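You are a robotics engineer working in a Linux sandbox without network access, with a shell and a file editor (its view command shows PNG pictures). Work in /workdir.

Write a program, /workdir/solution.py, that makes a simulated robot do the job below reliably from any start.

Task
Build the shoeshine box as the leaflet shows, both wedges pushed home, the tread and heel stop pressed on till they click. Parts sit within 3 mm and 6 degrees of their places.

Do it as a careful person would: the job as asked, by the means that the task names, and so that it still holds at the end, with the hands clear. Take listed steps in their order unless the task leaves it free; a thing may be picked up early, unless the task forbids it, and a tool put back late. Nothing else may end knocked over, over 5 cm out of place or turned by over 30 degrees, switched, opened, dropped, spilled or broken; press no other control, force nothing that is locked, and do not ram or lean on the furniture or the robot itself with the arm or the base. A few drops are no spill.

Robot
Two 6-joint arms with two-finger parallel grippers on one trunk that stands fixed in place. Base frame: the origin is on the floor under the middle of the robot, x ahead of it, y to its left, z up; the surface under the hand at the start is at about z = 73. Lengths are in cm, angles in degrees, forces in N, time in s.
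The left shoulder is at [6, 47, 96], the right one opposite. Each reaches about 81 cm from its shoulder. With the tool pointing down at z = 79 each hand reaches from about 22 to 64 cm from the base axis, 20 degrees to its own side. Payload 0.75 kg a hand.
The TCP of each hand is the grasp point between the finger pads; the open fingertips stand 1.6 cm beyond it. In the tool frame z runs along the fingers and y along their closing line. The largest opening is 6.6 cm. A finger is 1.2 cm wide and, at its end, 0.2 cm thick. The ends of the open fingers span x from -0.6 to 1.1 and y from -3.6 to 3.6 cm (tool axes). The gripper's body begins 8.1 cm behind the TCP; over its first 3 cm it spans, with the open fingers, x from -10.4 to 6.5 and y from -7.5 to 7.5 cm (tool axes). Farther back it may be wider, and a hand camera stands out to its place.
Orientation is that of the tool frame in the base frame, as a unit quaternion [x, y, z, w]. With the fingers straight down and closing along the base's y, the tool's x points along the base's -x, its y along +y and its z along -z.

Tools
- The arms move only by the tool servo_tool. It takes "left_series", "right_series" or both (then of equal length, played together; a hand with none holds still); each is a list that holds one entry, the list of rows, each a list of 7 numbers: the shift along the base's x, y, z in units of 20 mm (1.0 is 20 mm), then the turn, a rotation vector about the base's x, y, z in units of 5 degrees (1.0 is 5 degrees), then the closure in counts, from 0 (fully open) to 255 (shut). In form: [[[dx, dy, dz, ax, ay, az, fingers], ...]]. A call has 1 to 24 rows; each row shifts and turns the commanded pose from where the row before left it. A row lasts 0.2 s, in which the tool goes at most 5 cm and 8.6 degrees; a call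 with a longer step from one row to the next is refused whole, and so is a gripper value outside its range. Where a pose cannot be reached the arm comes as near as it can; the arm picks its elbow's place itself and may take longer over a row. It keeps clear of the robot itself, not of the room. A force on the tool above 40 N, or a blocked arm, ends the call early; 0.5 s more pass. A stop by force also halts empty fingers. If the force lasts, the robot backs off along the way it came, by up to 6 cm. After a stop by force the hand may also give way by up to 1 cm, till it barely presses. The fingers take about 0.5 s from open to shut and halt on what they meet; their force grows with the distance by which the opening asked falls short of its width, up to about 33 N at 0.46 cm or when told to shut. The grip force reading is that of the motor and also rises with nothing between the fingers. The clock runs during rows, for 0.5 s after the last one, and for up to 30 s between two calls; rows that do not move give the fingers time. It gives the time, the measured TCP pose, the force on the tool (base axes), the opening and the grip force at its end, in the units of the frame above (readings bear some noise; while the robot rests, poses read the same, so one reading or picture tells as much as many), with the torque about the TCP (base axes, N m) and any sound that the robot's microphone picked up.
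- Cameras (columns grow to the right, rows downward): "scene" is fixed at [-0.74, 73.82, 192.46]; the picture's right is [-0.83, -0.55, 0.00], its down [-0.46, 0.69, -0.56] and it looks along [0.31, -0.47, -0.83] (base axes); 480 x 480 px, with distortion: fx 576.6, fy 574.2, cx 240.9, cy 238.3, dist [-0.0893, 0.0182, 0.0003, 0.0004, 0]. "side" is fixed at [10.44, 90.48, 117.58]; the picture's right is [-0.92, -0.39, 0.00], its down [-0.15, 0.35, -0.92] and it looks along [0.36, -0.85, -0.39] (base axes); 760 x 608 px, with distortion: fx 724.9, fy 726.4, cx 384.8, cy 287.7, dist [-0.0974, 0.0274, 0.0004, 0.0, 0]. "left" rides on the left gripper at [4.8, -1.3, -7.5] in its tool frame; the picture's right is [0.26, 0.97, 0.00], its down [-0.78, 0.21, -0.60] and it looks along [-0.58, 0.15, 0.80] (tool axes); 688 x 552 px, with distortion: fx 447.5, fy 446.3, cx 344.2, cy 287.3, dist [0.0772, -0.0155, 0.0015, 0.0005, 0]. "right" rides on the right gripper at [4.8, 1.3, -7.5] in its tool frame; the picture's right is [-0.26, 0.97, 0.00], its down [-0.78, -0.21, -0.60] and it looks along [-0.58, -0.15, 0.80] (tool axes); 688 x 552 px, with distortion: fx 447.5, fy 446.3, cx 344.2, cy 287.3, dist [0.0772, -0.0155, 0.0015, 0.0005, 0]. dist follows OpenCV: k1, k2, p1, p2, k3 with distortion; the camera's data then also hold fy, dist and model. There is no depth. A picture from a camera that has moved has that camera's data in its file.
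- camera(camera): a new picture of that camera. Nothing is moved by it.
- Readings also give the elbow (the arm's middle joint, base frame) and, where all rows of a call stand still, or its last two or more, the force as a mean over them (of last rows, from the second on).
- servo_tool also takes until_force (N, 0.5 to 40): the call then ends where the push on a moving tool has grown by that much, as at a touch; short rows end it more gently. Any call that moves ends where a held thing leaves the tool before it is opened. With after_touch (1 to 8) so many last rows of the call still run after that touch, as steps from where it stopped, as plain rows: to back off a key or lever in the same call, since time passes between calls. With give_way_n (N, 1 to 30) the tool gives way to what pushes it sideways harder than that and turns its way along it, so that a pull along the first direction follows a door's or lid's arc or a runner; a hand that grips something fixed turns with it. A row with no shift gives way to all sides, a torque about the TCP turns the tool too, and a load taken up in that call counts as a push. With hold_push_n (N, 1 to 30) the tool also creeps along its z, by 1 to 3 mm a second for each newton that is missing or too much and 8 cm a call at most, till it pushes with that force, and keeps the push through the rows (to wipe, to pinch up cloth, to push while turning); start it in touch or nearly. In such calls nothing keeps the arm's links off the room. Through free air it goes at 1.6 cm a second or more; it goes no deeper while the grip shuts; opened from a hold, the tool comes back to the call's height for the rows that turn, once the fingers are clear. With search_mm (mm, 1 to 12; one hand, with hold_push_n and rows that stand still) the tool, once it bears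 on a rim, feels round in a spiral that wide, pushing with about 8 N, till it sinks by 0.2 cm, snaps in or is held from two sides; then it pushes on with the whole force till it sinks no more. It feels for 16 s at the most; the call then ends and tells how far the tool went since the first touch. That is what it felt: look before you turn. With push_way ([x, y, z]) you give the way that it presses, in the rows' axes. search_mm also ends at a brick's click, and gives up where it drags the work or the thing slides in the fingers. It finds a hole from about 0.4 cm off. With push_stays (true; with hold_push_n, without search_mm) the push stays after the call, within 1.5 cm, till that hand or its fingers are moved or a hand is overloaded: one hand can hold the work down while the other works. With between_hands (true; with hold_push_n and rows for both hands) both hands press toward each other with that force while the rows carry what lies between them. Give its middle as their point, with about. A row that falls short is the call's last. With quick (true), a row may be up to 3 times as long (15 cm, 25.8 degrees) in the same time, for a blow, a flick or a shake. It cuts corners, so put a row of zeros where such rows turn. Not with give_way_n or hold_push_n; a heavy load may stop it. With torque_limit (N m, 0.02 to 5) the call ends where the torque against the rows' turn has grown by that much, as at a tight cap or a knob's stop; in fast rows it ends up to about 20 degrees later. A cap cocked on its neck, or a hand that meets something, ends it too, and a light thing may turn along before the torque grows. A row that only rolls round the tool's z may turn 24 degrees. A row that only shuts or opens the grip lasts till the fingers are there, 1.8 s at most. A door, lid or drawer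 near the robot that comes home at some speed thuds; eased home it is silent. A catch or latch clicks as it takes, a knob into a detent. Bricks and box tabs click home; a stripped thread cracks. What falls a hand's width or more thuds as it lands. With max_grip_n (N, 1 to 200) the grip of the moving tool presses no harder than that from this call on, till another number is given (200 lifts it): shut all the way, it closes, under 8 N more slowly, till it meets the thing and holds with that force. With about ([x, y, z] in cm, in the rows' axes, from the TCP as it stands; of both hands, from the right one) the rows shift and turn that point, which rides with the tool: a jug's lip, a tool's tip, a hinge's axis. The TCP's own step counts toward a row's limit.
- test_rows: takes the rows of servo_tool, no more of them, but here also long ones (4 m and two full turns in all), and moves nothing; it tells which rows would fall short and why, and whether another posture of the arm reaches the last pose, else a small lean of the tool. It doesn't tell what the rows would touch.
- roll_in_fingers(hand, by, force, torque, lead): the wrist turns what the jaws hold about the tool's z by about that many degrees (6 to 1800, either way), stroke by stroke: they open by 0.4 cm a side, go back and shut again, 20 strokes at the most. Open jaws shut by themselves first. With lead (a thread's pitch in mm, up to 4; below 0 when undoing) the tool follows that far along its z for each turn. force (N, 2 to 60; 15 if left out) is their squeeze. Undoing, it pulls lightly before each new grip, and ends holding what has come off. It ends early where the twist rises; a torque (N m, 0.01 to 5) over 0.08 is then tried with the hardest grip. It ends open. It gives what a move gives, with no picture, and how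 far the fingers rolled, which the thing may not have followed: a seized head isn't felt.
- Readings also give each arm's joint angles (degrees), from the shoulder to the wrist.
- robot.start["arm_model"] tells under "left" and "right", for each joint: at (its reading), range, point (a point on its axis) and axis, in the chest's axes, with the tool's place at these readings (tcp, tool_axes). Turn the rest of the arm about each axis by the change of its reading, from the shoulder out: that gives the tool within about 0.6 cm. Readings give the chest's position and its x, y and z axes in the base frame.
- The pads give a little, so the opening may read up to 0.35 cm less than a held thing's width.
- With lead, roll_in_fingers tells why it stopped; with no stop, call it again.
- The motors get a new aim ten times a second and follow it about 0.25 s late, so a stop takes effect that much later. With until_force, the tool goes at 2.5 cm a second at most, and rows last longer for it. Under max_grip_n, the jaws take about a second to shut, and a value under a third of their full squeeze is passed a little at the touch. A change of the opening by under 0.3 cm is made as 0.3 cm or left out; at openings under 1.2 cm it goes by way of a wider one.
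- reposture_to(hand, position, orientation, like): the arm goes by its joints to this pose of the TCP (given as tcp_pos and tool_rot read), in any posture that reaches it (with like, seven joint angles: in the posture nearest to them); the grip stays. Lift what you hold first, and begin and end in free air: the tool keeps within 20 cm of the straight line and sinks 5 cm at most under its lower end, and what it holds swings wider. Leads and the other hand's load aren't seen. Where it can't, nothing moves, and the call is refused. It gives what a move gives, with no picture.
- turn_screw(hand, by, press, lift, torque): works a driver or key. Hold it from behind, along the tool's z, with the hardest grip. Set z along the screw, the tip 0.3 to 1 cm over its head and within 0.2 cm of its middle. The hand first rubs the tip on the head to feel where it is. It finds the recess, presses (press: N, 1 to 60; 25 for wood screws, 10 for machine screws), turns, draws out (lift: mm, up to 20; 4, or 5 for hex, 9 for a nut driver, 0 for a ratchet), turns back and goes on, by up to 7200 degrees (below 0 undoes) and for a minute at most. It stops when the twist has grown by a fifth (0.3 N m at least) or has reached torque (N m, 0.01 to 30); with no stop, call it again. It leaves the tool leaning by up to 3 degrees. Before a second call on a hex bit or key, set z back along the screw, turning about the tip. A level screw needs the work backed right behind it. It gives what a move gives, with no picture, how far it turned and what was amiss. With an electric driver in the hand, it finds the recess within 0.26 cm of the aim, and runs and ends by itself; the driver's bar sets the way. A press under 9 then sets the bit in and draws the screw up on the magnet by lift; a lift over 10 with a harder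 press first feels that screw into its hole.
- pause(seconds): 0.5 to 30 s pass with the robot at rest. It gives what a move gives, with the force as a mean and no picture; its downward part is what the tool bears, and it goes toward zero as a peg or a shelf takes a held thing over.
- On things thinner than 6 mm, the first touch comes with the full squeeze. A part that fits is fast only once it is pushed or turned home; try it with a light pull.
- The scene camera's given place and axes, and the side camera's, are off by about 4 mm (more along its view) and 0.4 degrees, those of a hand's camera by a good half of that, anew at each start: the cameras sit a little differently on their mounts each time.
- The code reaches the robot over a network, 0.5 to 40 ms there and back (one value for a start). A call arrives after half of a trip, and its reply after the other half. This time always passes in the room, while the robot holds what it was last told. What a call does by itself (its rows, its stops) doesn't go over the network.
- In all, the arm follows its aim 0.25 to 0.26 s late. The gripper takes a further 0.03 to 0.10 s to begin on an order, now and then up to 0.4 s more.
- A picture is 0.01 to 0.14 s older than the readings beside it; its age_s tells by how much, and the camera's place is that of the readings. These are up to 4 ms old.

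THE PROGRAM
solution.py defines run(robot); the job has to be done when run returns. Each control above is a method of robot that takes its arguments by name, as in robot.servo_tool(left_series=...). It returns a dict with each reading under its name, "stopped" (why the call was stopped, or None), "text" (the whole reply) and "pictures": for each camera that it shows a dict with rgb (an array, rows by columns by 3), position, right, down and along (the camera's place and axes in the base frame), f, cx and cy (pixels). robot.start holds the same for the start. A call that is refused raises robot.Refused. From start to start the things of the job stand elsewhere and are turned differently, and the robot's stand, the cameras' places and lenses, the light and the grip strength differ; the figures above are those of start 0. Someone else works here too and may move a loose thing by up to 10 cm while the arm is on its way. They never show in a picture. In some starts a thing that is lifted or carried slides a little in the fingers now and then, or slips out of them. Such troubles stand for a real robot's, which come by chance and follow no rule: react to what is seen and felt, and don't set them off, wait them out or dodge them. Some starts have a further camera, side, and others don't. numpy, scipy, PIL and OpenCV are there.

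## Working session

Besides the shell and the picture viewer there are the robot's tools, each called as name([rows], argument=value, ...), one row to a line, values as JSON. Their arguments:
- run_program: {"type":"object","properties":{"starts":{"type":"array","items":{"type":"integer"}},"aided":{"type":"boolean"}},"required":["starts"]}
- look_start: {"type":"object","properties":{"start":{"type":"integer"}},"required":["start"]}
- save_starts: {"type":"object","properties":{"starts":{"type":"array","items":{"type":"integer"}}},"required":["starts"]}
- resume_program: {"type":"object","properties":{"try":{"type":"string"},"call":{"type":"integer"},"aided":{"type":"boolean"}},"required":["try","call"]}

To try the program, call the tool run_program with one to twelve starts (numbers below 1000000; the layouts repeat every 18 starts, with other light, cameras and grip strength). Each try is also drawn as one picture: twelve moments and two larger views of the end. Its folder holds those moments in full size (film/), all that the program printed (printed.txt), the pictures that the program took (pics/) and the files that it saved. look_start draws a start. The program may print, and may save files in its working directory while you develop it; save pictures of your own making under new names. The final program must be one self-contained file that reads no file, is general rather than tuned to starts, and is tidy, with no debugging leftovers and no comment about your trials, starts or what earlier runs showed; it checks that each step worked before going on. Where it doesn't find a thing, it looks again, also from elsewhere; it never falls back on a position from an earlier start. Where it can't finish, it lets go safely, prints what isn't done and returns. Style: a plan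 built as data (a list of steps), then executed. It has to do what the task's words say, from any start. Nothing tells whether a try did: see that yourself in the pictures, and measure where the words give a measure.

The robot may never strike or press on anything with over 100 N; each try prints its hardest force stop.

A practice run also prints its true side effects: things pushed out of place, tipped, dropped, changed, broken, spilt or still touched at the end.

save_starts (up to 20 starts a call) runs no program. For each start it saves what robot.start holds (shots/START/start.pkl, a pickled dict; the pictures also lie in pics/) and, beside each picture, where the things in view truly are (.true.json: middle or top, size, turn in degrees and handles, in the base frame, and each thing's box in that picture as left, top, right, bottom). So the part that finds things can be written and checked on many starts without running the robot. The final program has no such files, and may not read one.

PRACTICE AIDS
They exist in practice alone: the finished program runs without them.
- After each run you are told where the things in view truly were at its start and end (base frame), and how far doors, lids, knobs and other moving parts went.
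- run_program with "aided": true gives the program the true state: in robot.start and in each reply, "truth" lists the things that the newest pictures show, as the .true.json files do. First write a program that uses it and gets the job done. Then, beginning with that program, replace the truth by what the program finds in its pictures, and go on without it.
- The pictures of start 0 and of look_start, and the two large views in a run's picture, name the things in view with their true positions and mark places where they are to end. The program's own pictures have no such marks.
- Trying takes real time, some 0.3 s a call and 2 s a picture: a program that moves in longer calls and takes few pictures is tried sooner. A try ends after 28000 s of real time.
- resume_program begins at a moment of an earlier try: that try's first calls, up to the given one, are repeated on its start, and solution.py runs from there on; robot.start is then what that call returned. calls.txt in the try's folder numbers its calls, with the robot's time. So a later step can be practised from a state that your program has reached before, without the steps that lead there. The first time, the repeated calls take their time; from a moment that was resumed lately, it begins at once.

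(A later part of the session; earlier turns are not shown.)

View /tmp/a.png

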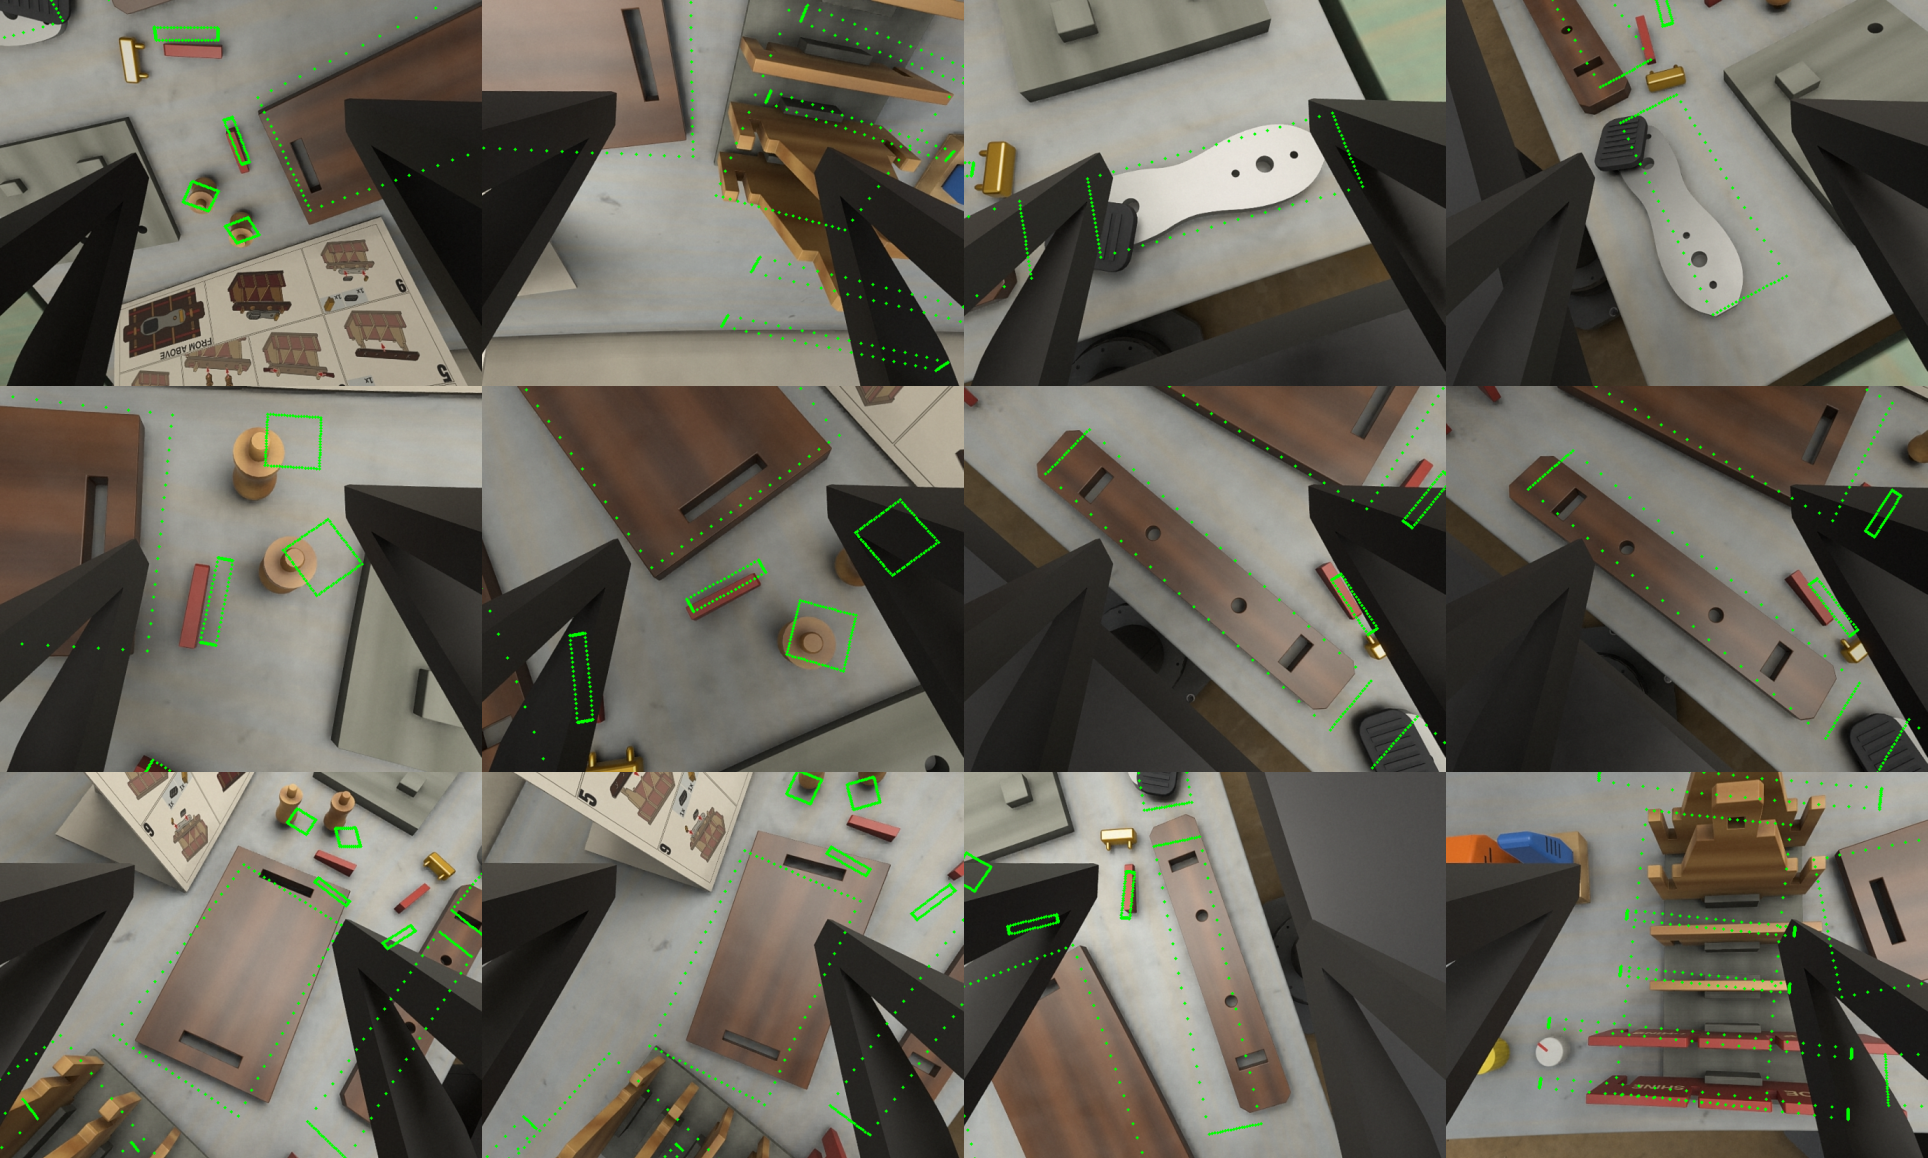

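```bash
cd /workdir; cat > dev/sfm.py <<'E'
import sys; sys.path.insert(0,'/workdir/dev')
from sheet import *
import scipy.sparse as sp, scipy.sparse.linalg as spl
np.set_printoptions(precision=2,suppress=True,linewidth=170)
run=sys.argv[1]
L=readlog(f'/workdir/runs/{run}/log.pkl'); V=[]; last=L[0][2]
for n,kw,r in L:
    if 'left_tcp_pos' in r: last=r
    for c,p in r['pictures'].items():
        if c in SIGN: V.append(dict(h=c,p=p,C=campose(p),q=joints(last,c),T=pose(last,c),F=last[c+'_wrist_force'],M=last[c+'_torque']))
mask={}
for h in SIGN:
    m=np.percentile([rgb(v['p']).max(2) for v in V if v['h']==h][::2],70,axis=0)<75
    mask[h]=(cv2.dilate(m.astype(np.uint8),np.ones((21,21)))==0).astype(np.uint8)
sift=cv2.SIFT_create(1500,contrastThreshold=0.008,edgeThreshold=8)
for v in V:
    p=v['p']; g=cv2.GaussianBlur(cv2.cvtColor(rgb(p),cv2.COLOR_RGB2GRAY),(0,0),0.8)
    k,d=sift.detectAndCompute(g,mask[v['h']]); u=np.array([a.pt for a in k])-0.25
    K=np.array([[p['f'],0,p['cx']],[0,p['fy'],p['cy']],[0,0,1]])
    v['x']=cv2.undistortPoints(u[:,None],K,np.array(p['dist']))[:,0]; v['d']=np.sqrt(d/d.sum(1,keepdims=True)).astype(np.float32); v['s']=np.array([a.size for a in k])
    ray=np.c_[v['x'],np.ones(len(u))]@v['C'][:3,:3].T; v['g']=v['C'][:3,3]+ray*((74-v['C'][2,3])/np.minimum(ray[:,2],-0.05))[:,None]
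pairs=[]
for i in range(len(V)):
    for j in range(i):
        a,b=V[i],V[j]
        if np.linalg.norm(np.median(a['g'],0)-np.median(b['g'],0))>30: continue
        S=a['d']@b['d'].T; o=np.argmax(S,1); s1=S[np.arange(len(o)),o]; back=np.argmax(S,0); S[np.arange(len(o)),o]=0; s2=S.max(1)
        ok=(np.sqrt(2-2*s1+1e-6)<0.75*np.sqrt(2-2*s2+1e-6))&(back[o]==np.arange(len(o)))&(np.linalg.norm(a['g']-b['g'][o],axis=1)<25)
        ia=np.flatnonzero(ok); ib=o[ok]
        if len(ia)<14: continue
        E,inl=cv2.findEssentialMat(a['x'][ia],b['x'][ib],np.eye(3),cv2.RANSAC,0.999,1.0/447)
        if inl is None or inl.sum()<14: continue
        inl=inl.ravel()>0; pairs.append((i,j,ia[inl],ib[inl]))
print(len(pairs),'pairs')
I=np.concatenate([[i]*len(a) for i,j,a,b in pairs]); J=np.concatenate([[j]*len(a) for i,j,a,b in pairs])
xa=np.concatenate([V[i]['x'][a] for i,j,a,b in pairs]); xb=np.concatenate([V[j]['x'][b] for i,j,a,b in pairs])
sz=np.concatenate([V[i]['s'][a]+V[j]['s'][b] for i,j,a,b in pairs])/2
for v in V: v.pop('d'); v.pop('g'); v.pop('p')
pickle.dump((V,I,J,xa,xb,sz),open(f'/tmp/sfm_{run}.pkl','wb')); print(len(I),np.bincount(np.r_[I,J]))
E
time (python3 dev/sfm.py 003_start0 & python3 dev/sfm.py 003_start17; wait)
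```

```text
212 pairs
6888 [308  15  37  19   0   0   0  18  96  74 159  33  71  56  24  52  32  55   0  14  45  19  19  53  78  28  22  22 144 155 164 262 179  74 224 478  44  72 549 477 591 383
 332 262 513 673 226 245 155 240 315 306 289 194 493 534 437 189 532  93 139 144 404 425 207 430 497 357]
226 pairs
8194 [241  22  18   0   0  28  26  44   0   0   0   0  35   0  29  17  72  89  69  71  57  22 111  68  15 119  82 102 122 164 155  41 161 687 292 249 523 693 752 777 209 280
 228 408 507 687 165 132 172 181 541 649 579 298 425 270 481 404 457 395 276 493 401 379 250 332 367 469]
real	0m27.615s
user	0m52.976s
sys	0m1.745s
```

```bash
cd /workdir; cat > /tmp/fit1.py <<'E'
import sys; sys.path.insert(0,'/workdir/dev')
from kin import *
from scipy.optimize import least_squares
np.set_printoptions(precision=2,suppress=True,linewidth=170)
for run in ('003_start0','003_start17'):
  V,I,J,xa,xb,sz=pickle.load(open(f'/tmp/sfm_{run}.pkl','rb'))
  for v in V:
    v['q']=ik(v['h'],v['T']) if ik(v['h'],v['T']) is not None else v['q']
    T,P,A=fk(v['h'],v['q'],True); v['X']=inv(T)@v['C']
    ms=[(0.8,(P[1]+P[2])/2,1),(0.55,(P[2]+P[3])/2,2),(0.9,apply(T,[0.5,0,-11]),5)]
    v['tau']=np.array([sum(np.cross((c-P[j])/100,[0,0,-9.81*m])@A[j] for m,c,l in ms if l>=j) for j in range(6)])
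  a=np.c_[xa,np.ones(len(xa))]; b=np.c_[xb,np.ones(len(xa))]
  def cams(x):
    out=[]
    for v in V:
        y=x[:24] if v['h']=='left' else x[24:]
        out.append(fk(v['h'],v['q']+y[:6]+y[6:12]*v['tau'])@frame(rot(np.radians(y[12:15])),y[15:18])@v['X']@frame(rot(np.radians(y[18:21])),y[21:24]))
    return np.array(out)
  def epi(C):
    ra=np.einsum('nij,nj->ni',C[I,:3,:3],a); rb=np.einsum('nij,nj->ni',C[J,:3,:3],b); t=C[J,:3,3]-C[I,:3,3]
    na=np.cross(t,rb); nb=np.cross(t,ra)
    return 447*(ra*na).sum(1)/np.sqrt((na*na).sum(1)+(nb*nb).sum(1))
  for name,sg in [('offs',[3]*6+[1e-3]*6+[1e-3]*6+[.3]*3+[.2]*3),('tool',[1e-3]*12+[4]*3+[.5]*3+[.3]*3+[.2]*3),('offs+sag',[3]*6+[1,1,1,3,3,3]+[1e-3]*6+[.3]*3+[.2]*3),('all',[3]*6+[1,1,1,3,3,3]+[4]*3+[.5]*3+[.3]*3+[.2]*3)]:
    sg=np.tile(sg,2); x=np.zeros(48)
    for fs in (10,3,1):
        x=least_squares(lambda x:np.r_[np.arcsinh(epi(cams(x*sg))/fs)*.3,x],x,max_nfev=8).x
    e=epi(cams(x*sg)); print(run,name,'med',np.median(np.abs(e))); print((x*sg).reshape(2,24))
E
time python3 /tmp/fit1.py
```

```text
003_start0 offs med 0.33803583261015846
[[ 1.66  0.09 -0.58 -2.8  -0.28  2.25 -0.   -0.   -0.    0.   -0.   -0.    0.   -0.   -0.    0.    0.   -0.   -0.19 -0.08 -0.11  0.09 -0.06 -0.26]
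 [-2.01 -0.66  0.56  3.85  1.58 -0.1  -0.    0.    0.   -0.    0.    0.   -0.    0.    0.   -0.   -0.    0.    0.24 -0.05 -0.03 -0.07  0.05  0.13]]
003_start0 tool med 3.266058763198634
[[-0.   -0.    0.   -0.    0.    0.    0.   -0.    0.   -0.   -0.   -0.   -0.58 -0.14 -3.43  0.75  0.08 -0.89 -0.02  0.04 -0.04  0.05 -0.01 -0.17]
 [ 0.    0.    0.    0.    0.   -0.    0.    0.    0.    0.   -0.    0.   -5.81 -1.66 -0.85 -0.5  -0.86  0.84 -0.01 -0.01  0.01 -0.13  0.02  0.16]]
003_start0 offs+sag med 0.31994483818890823
[[ 1.62 -0.15 -0.39 -2.81 -0.3   2.24  0.    0.01 -0.    0.16  0.11 -0.72  0.   -0.   -0.    0.    0.   -0.   -0.1  -0.08 -0.11  0.09 -0.05 -0.27]
 [-1.98 -0.69  0.49  3.92  1.63 -0.08 -0.    0.03 -0.06 -0.6  -0.25  1.01  0.    0.   -0.   -0.   -0.    0.    0.02 -0.04 -0.02 -0.07  0.05  0.06]]
003_start0 all med 0.3210297131626684
[[ 1.62 -0.12 -0.31 -2.81 -0.29  0.82  0.    0.   -0.03  0.12  0.1  -0.5   0.11 -0.19 -1.46  0.2   0.01 -0.2   0.01  0.01 -0.01  0.01 -0.01 -0.05]
 [-1.97 -0.78  0.46  3.91  1.62 -0.03  0.    0.03 -0.04 -0.59 -0.24  1.02  0.03  0.06 -0.06 -0.06 -0.09  0.04 -0.    0.   -0.   -0.01  0.01  0.01]]
003_start17 offs med 0.2902079281114116
[[ 1.32 -0.   -0.32 -4.76  1.43 -4.25 -0.   -0.   -0.    0.   -0.    0.    0.   -0.    0.   -0.    0.   -0.   -0.15 -0.06 -0.    0.08  0.3   0.16]
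 [-0.72 -0.3  -0.73  3.05  1.82 -2.19 -0.    0.   -0.    0.   -0.    0.   -0.    0.   -0.   -0.   -0.   -0.    0.07  0.01 -0.03  0.02  0.17  0.07]]
003_start17 tool med 5.825777717200689
[[-0.    0.    0.   -0.    0.    0.    0.    0.    0.   -0.    0.    0.   -0.21 -1.28  0.85  0.89  0.11 -0.84 -0.01  0.03  0.02  0.05 -0.01 -0.21]
 [-0.    0.    0.    0.    0.    0.    0.    0.    0.    0.   -0.    0.   -2.64  2.44 -0.02  0.02  0.85 -0.92  0.01  0.05  0.01  0.13  0.05 -0.15]]
003_start17 offs+sag med 0.2800698245923757
[[ 1.31  0.06 -0.12 -4.76  1.41 -4.27  0.   -0.02 -0.04  0.12  0.08  0.38  0.    0.    0.   -0.    0.   -0.   -0.09 -0.04  0.01  0.07  0.31  0.12]
 [-0.73 -0.65 -0.5   3.04  1.78 -2.16 -0.    0.04 -0.03  0.01  0.01  0.54 -0.    0.   -0.   -0.   -0.   -0.    0.08 -0.   -0.04  0.03  0.17  0.05]]
003_start17 all med 0.28015144890044624
[[ 1.32  0.06 -0.14 -4.76  1.41 -1.54 -0.   -0.02 -0.04  0.12  0.07  0.27  0.02 -0.06  2.74 -0.28  0.12 -0.08 -0.02 -0.01  0.01  0.01  0.05  0.02]
 [-0.73 -0.68 -0.48  3.04  1.77 -0.78  0.    0.04 -0.03  0.05  0.03  0.45 -0.    0.12 -1.39 -0.15 -0.01 -0.02 -0.01  0.   -0.01  0.01  0.02  0.01]]
real	1m11.661s
user	1m30.348s
sys	0m0.453s
```

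```bash
cd /workdir
cat > /tmp/rect.py <<'E'
import sys; sys.path.insert(0,'/workdir/dev')
from sheet import *
X={'003_start0':{'left':[1.66,0.09,-0.58,-2.8,-0.28,2.25,-0.19,-0.08,-0.11,0.09,-0.06,-0.26],'right':[-2.01,-0.66,0.56,3.85,1.58,-0.1,0.24,-0.05,-0.03,-0.07,0.05,0.13]},
'003_start17':{'left':[1.32,0,-0.32,-4.76,1.43,-4.25,-0.15,-0.06,0,0.08,0.3,0.16],'right':[-0.72,-0.3,-0.73,3.05,1.82,-2.19,0.07,0.01,-0.03,0.02,0.17,0.07]}}
def views(run):
    L=readlog(f'/workdir/runs/{run}/log.pkl'); V=[]
    for n,kw,r in L:
        if 'left_tcp_pos' in r: last=r
        for c,p in r['pictures'].items():
            C=campose(p)
            if c in SIGN:
                T=pose(last,c); q=ik(c,T); q=joints(last,c) if q is None else q; x=np.array(X[run][c]); C=fk(c,q+x[:6])@inv(T)@C@frame(rot(np.radians(x[6:9])),x[9:])
            V.append((p,C))
    return V,L[0][2]['truth']
def rect(p,C,T,x0,x1,y0,y1,s,grid=True):
    xs=np.arange(x0,x1,1/s); ys=np.arange(y1,y0,-1/s); G=np.stack([*np.meshgrid(xs,ys),np.zeros((len(ys),len(xs)))],-1)
    u=project(p,C,apply(T,G)).astype(np.float32); im=cv2.remap(rgb(p)[...,::-1].copy(),u[...,0],u[...,1],cv2.INTER_CUBIC)
    im=np.clip(255*(im/255.)**0.75,0,255).astype(np.uint8)
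    if grid:
      for x in range(int(np.ceil(x0)),int(x1)+1):
        for y in range(int(np.ceil(y0)),int(y1)+1): cv2.circle(im,(int((x-x0)*s),int((y1-y)*s)),2 if x%5==0 and y%5==0 else 1,(0,255,0) if x and y else (255,0,0),-1)
    return im
if __name__=='__main__':
    V,tr=views('003_start17'); V0,tr0=views('003_start0')
    t={a['name']:a for a in tr}; t0={a['name']:a for a in tr0}
    top=lambda a:frame(rz(a['yaw']),[*a['centre'][:2],a['foot_top_z'][1]])
    ims=[rect(*V[30],top(t['bridge board']),-17.5,17.5,-4,4,50),rect(*V0[5],top(t0['footrest']),-10,10,-3.5,3.5,87.5),rect(*V[46],top(t['box floor']),-17.5,17.5,-8.6,8.6,50)]
    cv2.imwrite('/tmp/a.png',np.vstack([i[:,:1750] for i in ims]))
E
python3 /tmp/rect.py
```

```text
(no output)
```

View /tmp/a.png

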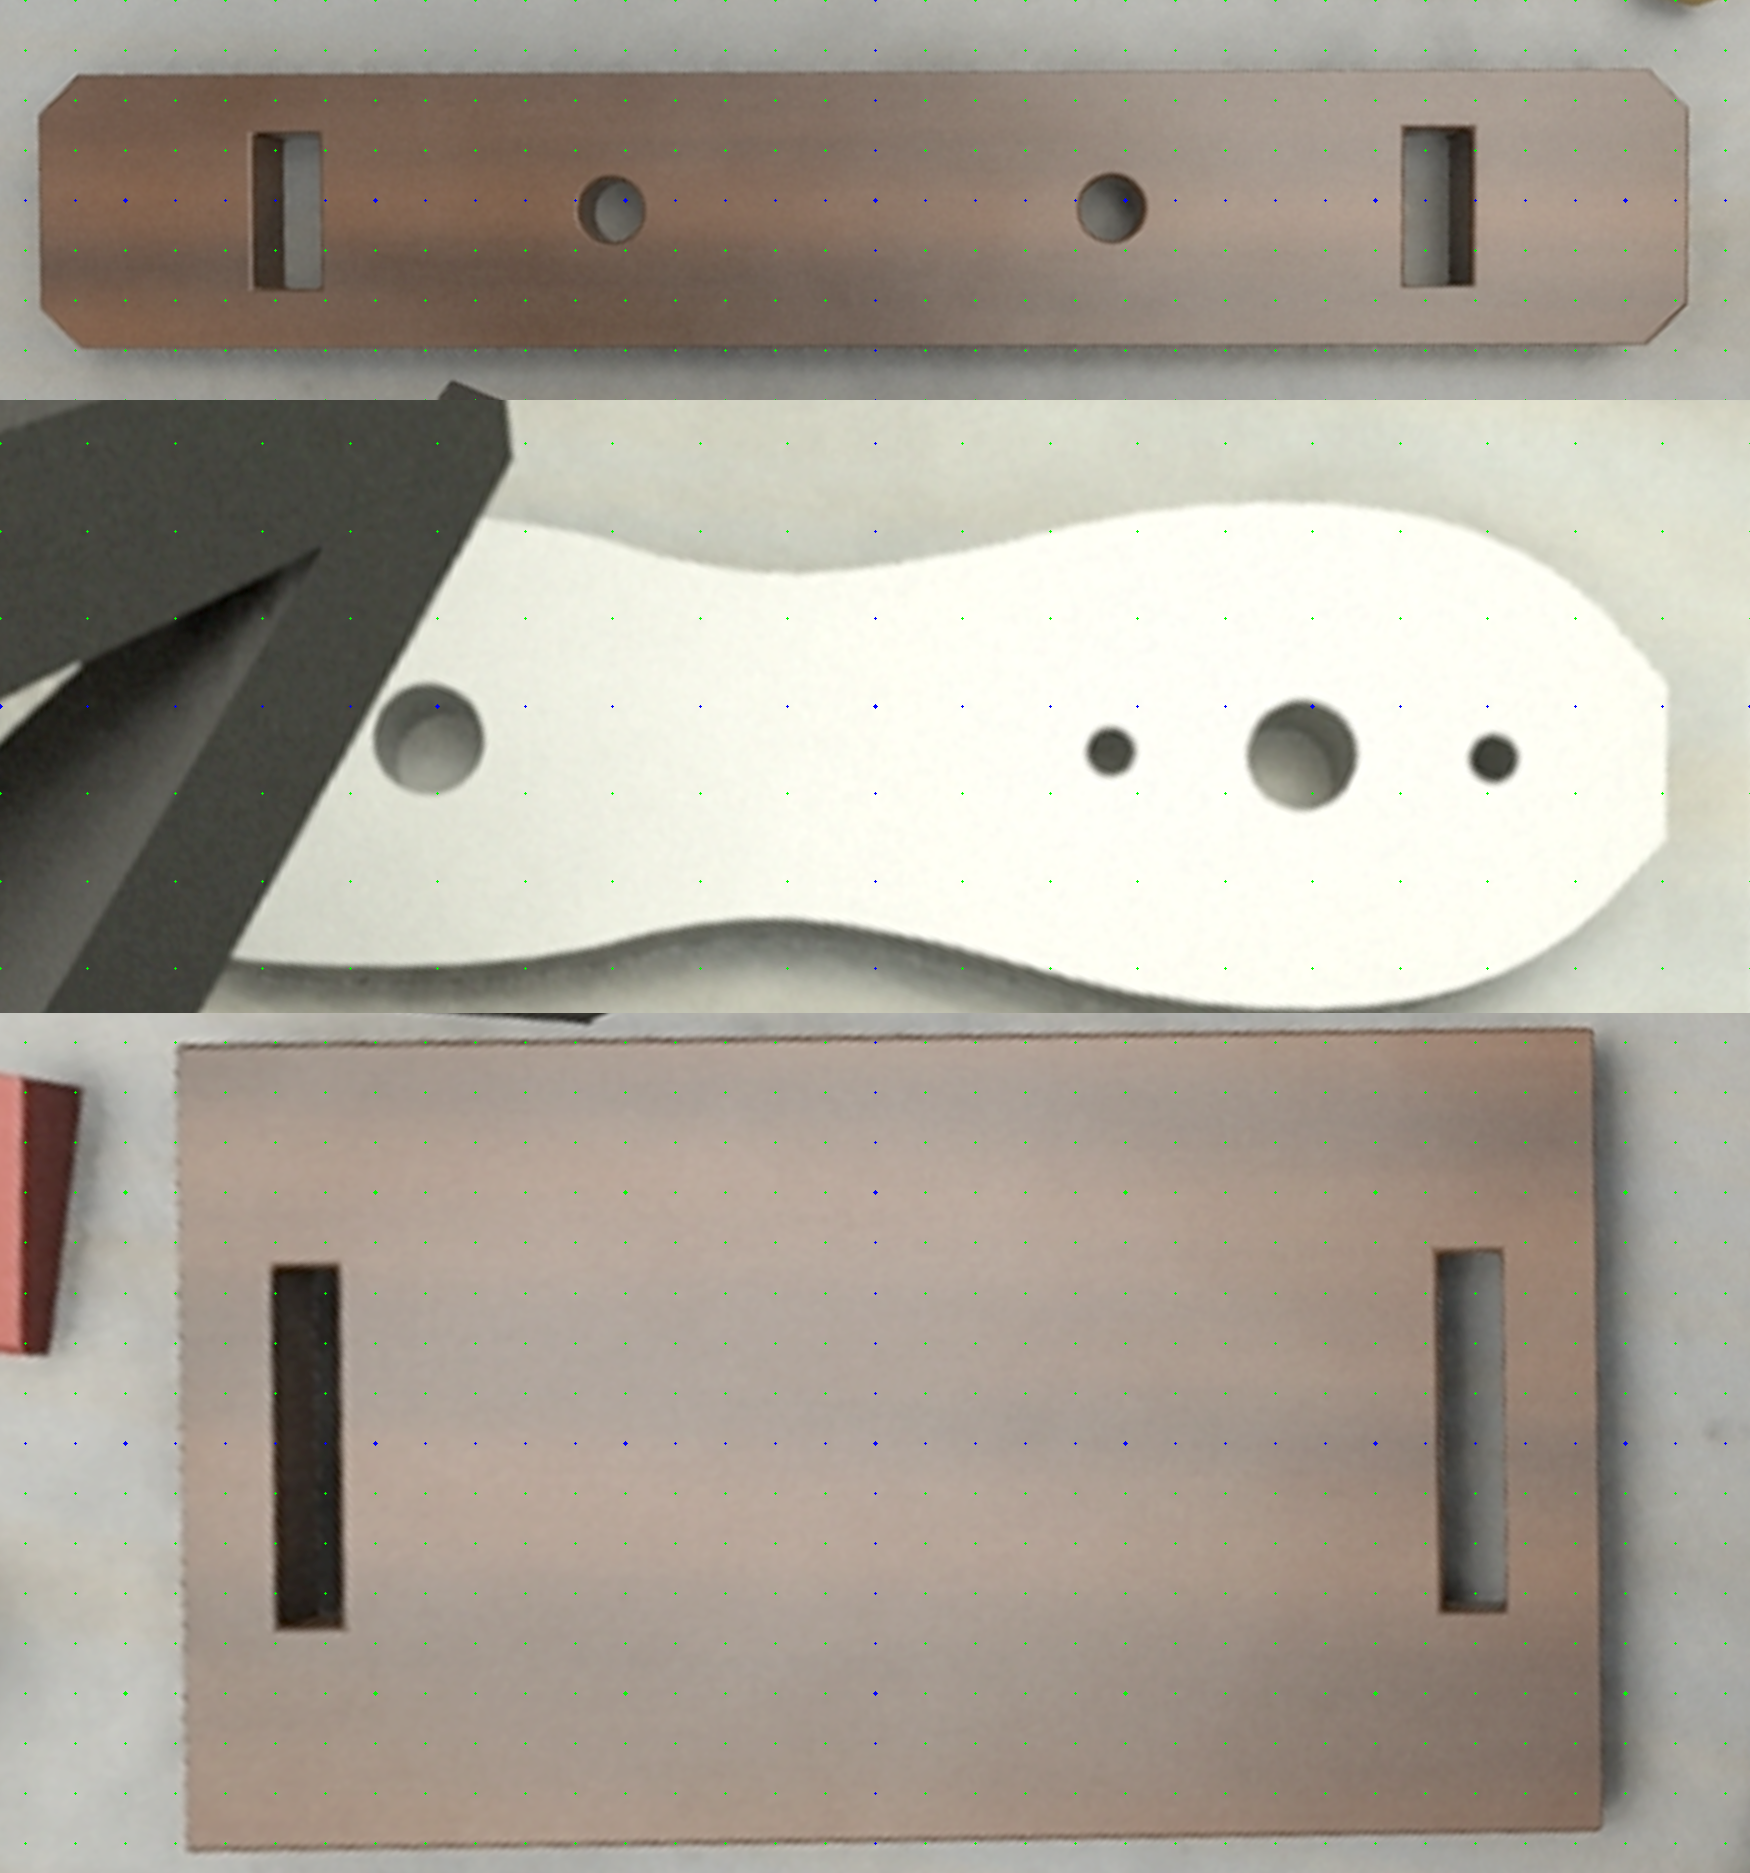

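```bash
cd /workdir
cat > solution.py <<'E'
import sys; sys.path.insert(0,'/workdir/dev')
from kin import *
np.set_printoptions(precision=2,suppress=True,linewidth=160)
OFF={'left':np.array([1.32,0,-0.32,-4.76,1.43,-4.25]),'right':np.array([-0.72,-0.3,-0.73,3.05,1.82,-2.19])}
def run(robot):
    robot=Log(robot); m=Simple(robot)
    th={}
    for t in robot.start['truth']: th.setdefault(t['name'],[]).append(frame(rz(t['yaw']),t['centre']))
    down=np.diag([-1.,1,-1])
    def go(h,T,joint=False,fix=1):
        q=ik(h,T)
        if q is None: print('no ik',h,T[:3,3]); return
        G=fk(h,q-OFF[h]); m.cmd[h]=pose(m.r,h)
        (m.goq if joint else m.go)(h,G)
        for _ in range(fix):
            m.cmd[h]=pose(m.r,h); m.go(h,G)
        print(h,m.err(h),m.r[h+'_wrist_force'],m.r[h+'_opening'])
    def grip(h,g):
        m.grip[h]=g; m.r=robot.servo_tool(**{h+'_series':[[[0]*6+[g]]*4]}); print('grip',g,m.r[h+'_opening'],m.r[h+'_finger_force'])
    up=lambda T,d:frame(T[:3,:3],T[:3,3]+[0,0,d])
    park={h:frame(rz(20*SIGN[h])@down,[32,-36*SIGN[h],105]) for h in SIGN}
    for h in SIGN: m.go(h,frame(m.cmd[h][:3,:3],[*m.cmd[h][:2,3],105])); m.goq(h,park[h])
    def look(h,p,vs):
        for az,el,d in vs:
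            go(h,view(h,p,az,el,d,180),True,0); robot.camera(camera=h); robot.camera(camera='left' if h=='right' else 'right')
    # fingers
    S=frame(rz(0)@down,[35,10,92]); go('left',S,True)
    look('right',[35,10,96],[(90,15,26)])
    for g in (40,80,120,160,200,230,255,0):
        grip('left',g); grip('right',g); robot.camera(camera='left'); robot.camera(camera='right')
    for a in (45,90,-45,-90):
        go('left',frame(rz(a)@down,[35,10,92]),True); robot.camera(camera='right')
    go('right',park['right'],True); go('left',park['left'],True)
    for name,k,z,lift,dz in (('end board',0,91.5,10,-8),('divider',0,79.8,20,-2),('red side board',1,79.8,20,-2)):
        B=th[name][k]; G=frame(B[:3,:3]@down,[*B[:2,3],z]); grip('left',90)
        go('left',up(G,lift),True); robot.camera(camera='left'); go('left',up(G,4)); robot.camera(camera='left'); go('left',G); grip('left',255); robot.camera(camera='left')
        go('left',up(G,lift),fix=0); robot.camera(camera='left')
        S=frame(rz(0)@down,[33,12,102]); go('left',S,True)
        look('right',[33,12,102+dz],[(90,10,27),(65,12,26),(105,30,26),(90,-5,24)])
        go('right',park['right'],True); go('left',up(G,lift),True); go('left',up(G,3.5),fix=3); go('left',G); grip('left',90); go('left',up(G,lift))
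    go('left',park['left'],True)
    for name,k,z,a in (('red wedge',1,74.9,0),('brass heel stop',0,74.9,0),('pillar',0,77.2,0),('rubber tread',0,75.4,0)):
        B=th[name][k]; grip('right',0 if name!='red wedge' else 100)
        ang=np.degrees(np.arctan2(B[1,0],B[0,0])) if name!='pillar' else 40
        ang=(ang+50)%180-50
        G=frame(rz(ang)@down,[*B[:2,3],z])
        go('right',up(G,10),True); go('right',up(G,3)); robot.camera(camera='right'); go('right',G); grip('right',255); robot.camera(camera='right'); go('right',up(G,10),fix=0)
        robot.camera(camera='right')
        for i,a in enumerate((0,50,95)):
            go('right',frame(rz(a)@down,[33,-8,96]),True)
            look('left',[33,-8,95],[(-90,0,18)] if i==0 else [])
            robot.camera(camera='left')
        go('right',frame(rx(50)@down,[33,-8,96]),True); robot.camera(camera='left')
        go('left',park['left'],True); go('right',up(G,10),True); go('right',G); grip('right',0); go('right',up(G,10))
E
```

```text
(no output)
```

run_program(starts=[17], aided=true)

```text
start 17: the program ran to its end; ended at 549 s after 345 calls; force stops 8, the hardest at 60 N; side effects: none; picture: runs/004_start17/film.png
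truly, at the start (base frame, cm): box floor middle [45.2, 8.3, 73.8], turned 102.0 degrees; red side board middle [24.9, 36.9, 77.3], turned -94.0 degrees; red side board middle [30.3, 36.5, 77.3], turned -94.0 degrees; divider middle [35.7, 36.2, 77.3], turned -94.0 degrees; divider middle [41.1, 35.8, 77.3], turned -94.0 degrees; end board middle [46.5, 35.4, 83.2], turned -94.0 degrees; end board middle [51.8, 35.1, 83.2], turned -94.0 degrees; bridge board middle [26.1, -1.1, 73.7], turned -88.0 degrees; red wedge middle [44.5, -10.3, 73.8], turned -175.0 degrees; pillar middle [48.0, -15.3, 75.8], turned -39.0 degrees; red wedge middle [33.3, -12.0, 73.8], turned 76.0 degrees; pillar middle [53.9, -12.1, 75.8], turned -167.0 degrees; footrest middle [27.0, -31.5, 73.6], turned -90.0 degrees; brass heel stop middle [32.9, -17.8, 73.7], turned 74.0 degrees; rubber tread middle [25.9, -23.7, 74.6], turned 63.0 degrees; board stand middle [38.4, 36.0, 74.6], turned -94.0 degrees
truly, at the end (base frame, cm): box floor middle [45.2, 8.3, 73.8], turned 102.0 degrees; red side board middle [24.2, 37.0, 77.3], turned -94.0 degrees; red side board middle [29.5, 36.7, 77.3], turned -94.0 degrees; divider middle [34.9, 36.3, 77.3], turned -94.0 degrees; divider middle [40.3, 35.9, 77.3], turned -94.0 degrees; end board middle [44.0, 35.8, 82.2], turned -94.0 degrees; end board middle [51.1, 35.1, 83.2], turned -94.0 degrees; bridge board middle [25.6, -0.8, 73.7], turned -90.0 degrees; red wedge middle [44.5, -10.3, 73.8], turned -175.0 degrees; pillar middle [48.2, -15.7, 75.8], turned -39.0 degrees; red wedge middle [33.8, -11.8, 73.8], turned 76.0 degrees; pillar middle [53.9, -12.1, 75.8], turned -167.0 degrees; footrest middle [27.0, -31.7, 73.6], turned -90.0 degrees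; brass heel stop middle [33.4, -17.7, 73.7], turned 74.0 degrees; rubber tread middle [26.6, -23.7, 74.5], turned 65.0 degrees; fittings board middle [46.5, -31.0, 74.2], turned -90.0 degrees
3 -0.12] [6.3, 7.2, -0.5] 3.91
right [ 1.7   0.37  4.04  0.23 -0.22 -0.75] [6.4, 7.5, -1.7] 3.91
left [ 1.08  0.27  1.65 -0.11 -0.45 -0.13] [9.4, -3.4, 4.2] 4.3
right [ 0.6   1.27  2.86  0.23 -0.24  0.27] [-1.1, -1.1, 3.8] 3.91
right [ 2.46  0.95  3.71  0.08 -0.22 -0.07] [-3.2, -6.2, 21.7] 3.91
grip 0 6.51 0.0
right [ 1.3   1.07  0.36 -0.23 -0.02  0.09] [1.8, -0.2, -8.9] 6.6
grip 0 6.6 0.0
right [ 1.15 -0.06  1.05 -0.28  0.09 -0.39] [-14.1, -11.8, -1.4] 6.6
right [ 0.69 -0.22 -0.35  0.18 -0.04  0.24] [2.6, 1.9, 3.5] 6.6
right [-0.54  0.15 -0.44  0.11 -0.1   0.08] [2.8, 2.0, 4.7] 6.6
grip 255 2.39 28.3
right [ -4.65  -0.96 -21.25  -1.56   1.95   0.03] [0.0, -0.1, -7.8] 2.39
right [-1.52  0.43  2.46 -0.27 -0.15 -0.25] [10.1, 16.7, 0.8] 2.37
left [-0.83  3.41  1.12  2.16  0.62 -0.2 ] [-5.5, 5.3, 6.4] 4.3
right [ 0.98 -0.27  4.66  0.29  0.09  0.09] [-8.3, -13.4, -3.7] 2.37
right [ 1.18 -1.17  0.56  0.06  0.06 -0.12] [3.2, 3.2, 5.1] 2.37
right [ 1.4  -0.03  1.04 -0.02  0.06 -0.25] [11.3, 9.3, -1.7] 2.37
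left [ 0.18  0.27  0.55  0.05 -0.11 -0.02] [9.3, -3.5, 3.3] 4.3
right [ 1.45 -1.76  0.85  0.08  0.1  -0.16] [-6.9, -5.6, 1.6] 2.37
right [-0.74 -0.35 -1.44  0.14  0.16  0.43] [-1.8, -2.5, 5.5] 2.37
grip 0 6.58 0.1
right [ 1.65  4.34  5.25  0.27 -0.44 -0.01] [16.7, 12.9, -2.3] 6.58
grip 0 6.58 0.0
right [ 0.52  0.32  5.75  0.97 -0.49  0.06] [1.5, 1.3, 6.1] 6.58
right [-1.49 -0.81 -2.69 -0.29 -0.14  0.32] [2.1, 3.3, -0.1] 6.58
stopped stopped in row 1 (right hand): the force on the tool passed its limit at 45 N (the readings are from after the stop); the commanded pose is now the measured one
right [0. 0. 0. 0. 0. 0.] [0.5, 2.6, 0.9] 6.53
grip 255 3.59 24.7
right [-1.78 -3.68 -6.25 -0.98  0.72 -0.56] [2.2, 1.4, -6.8] 3.54
right [ 0.18  3.93 -0.44 -0.28 -0.04  0.09] [5.9, 8.4, 3.6] 3.54
left [-0.93  1.21 -2.48  1.9   0.63 -0.11] [-5.2, 5.9, 6.9] 4.3
right [ 0.68 -1.27 -3.64 -0.21  0.62  0.07] [10.8, 15.5, 1.5] 3.54
right [ 1.08  1.83 -0.44  0.53  0.4   0.05] [10.6, 16.2, 0.9] 3.54
right [ 0.    0.57  4.94  0.59 -0.45 -0.22] [5.3, 5.7, 0.8] 3.52
left [ 0.98 -0.03  1.55  0.16 -0.13 -0.15] [9.4, -4.0, 4.2] 4.3
right [-0.98 -2.58  0.15 -0.38  0.16  0.12] [7.2, 8.3, -3.3] 3.52
stopped stopped in row 1 (right hand): the force on the tool passed its limit at 40 N (the readings are from after the stop); the commanded pose is now the measured one
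right [0. 0. 0. 0. 0. 0.] [1.3, 2.4, 3.0] 3.54
grip 0 6.6 0.0
right [ 1.32 -0.48  0.95 -0.41  0.01 -0.03] [-0.1, -1.2, -9.4] 6.6
```

```bash
cd /workdir; grep -n -E "stopped|grip|no ik" runs/004_start17/printed.txt | cut -c1-150 | head -50; python3 dev/sheet.py 004_start17 4:52 8 0.36;  python3 dev/sheet.py 004_start17 52:108 8 0.36 /tmp/b.png
```

```text
3:grip 40 5.59 0.2
4:grip 40 5.59 0.0
5:grip 80 4.51 0.2
6:grip 80 4.51 0.1
7:grip 120 3.5 0.0
8:grip 120 3.5 0.1
9:grip 160 2.51 0.1
10:grip 160 2.51 0.0
11:grip 200 1.4 0.2
12:grip 200 1.4 0.0
13:grip 230 0.6 0.0
14:grip 230 0.6 0.0
15:grip 255 0.0 21.7
16:grip 255 0.0 22.0
17:grip 0 6.6 0.1
18:grip 0 6.6 0.1
25:grip 90 4.3 0.0
29:grip 255 1.17 28.3
33:no ik right [26.   -2.98 98.05]
40:grip 90 4.26 0.1
42:grip 90 4.26 0.0
44:stopped stopped in row 6 (left hand): the force on the tool passed its limit at 40 N (the readings are from after the stop); the commanded pose is 
46:stopped stopped in row 2 (left hand): the force on the tool passed its limit at 40 N (the readings are from after the stop); the commanded pose is 
47:stopped stopped in row 2 (left hand): the force on the tool passed its limit at 47 N (the readings are from after the stop); the commanded pose is 
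49:grip 255 4.49 26.2
50:stopped stopped in row 5 (left hand): the held thing left the tool; the commanded pose is now the measured one
54:no ik right [ 26.    -2.98 104.05]
59:stopped stopped in row 6 (left hand): the force on the tool passed its limit at 40 N (the readings are from after the stop); the commanded pose is 
62:grip 90 0.92 0.0
64:grip 90 4.28 0.0
67:stopped stopped in row 2 (left hand): the force on the tool passed its limit at 54 N (the readings are from after the stop); the commanded pose is 
68:stopped stopped in row 1 (left hand): the force on the tool passed its limit at 60 N (the readings are from after the stop); the commanded pose is 
70:grip 255 0.0 21.3
74:no ik right [ 26.    -2.98 104.05]
81:grip 90 2.46 0.1
84:grip 100 4.0 0.1
88:grip 255 0.9 27.9
98:grip 0 6.49 0.2
100:grip 0 6.6 0.0
104:grip 255 3.91 28.1
114:grip 0 6.51 0.0
116:grip 0 6.6 0.0
120:grip 255 2.39 28.3
130:grip 0 6.58 0.1
132:grip 0 6.58 0.0
135:stopped stopped in row 1 (right hand): the force on the tool passed its limit at 45 N (the readings are from after the stop); the commanded pose i
137:grip 255 3.59 24.7
146:stopped stopped in row 1 (right hand): the force on the tool passed its limit at 40 N (the readings are from after the stop); the commanded pose i
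148:grip 0 6.6 0.0
```

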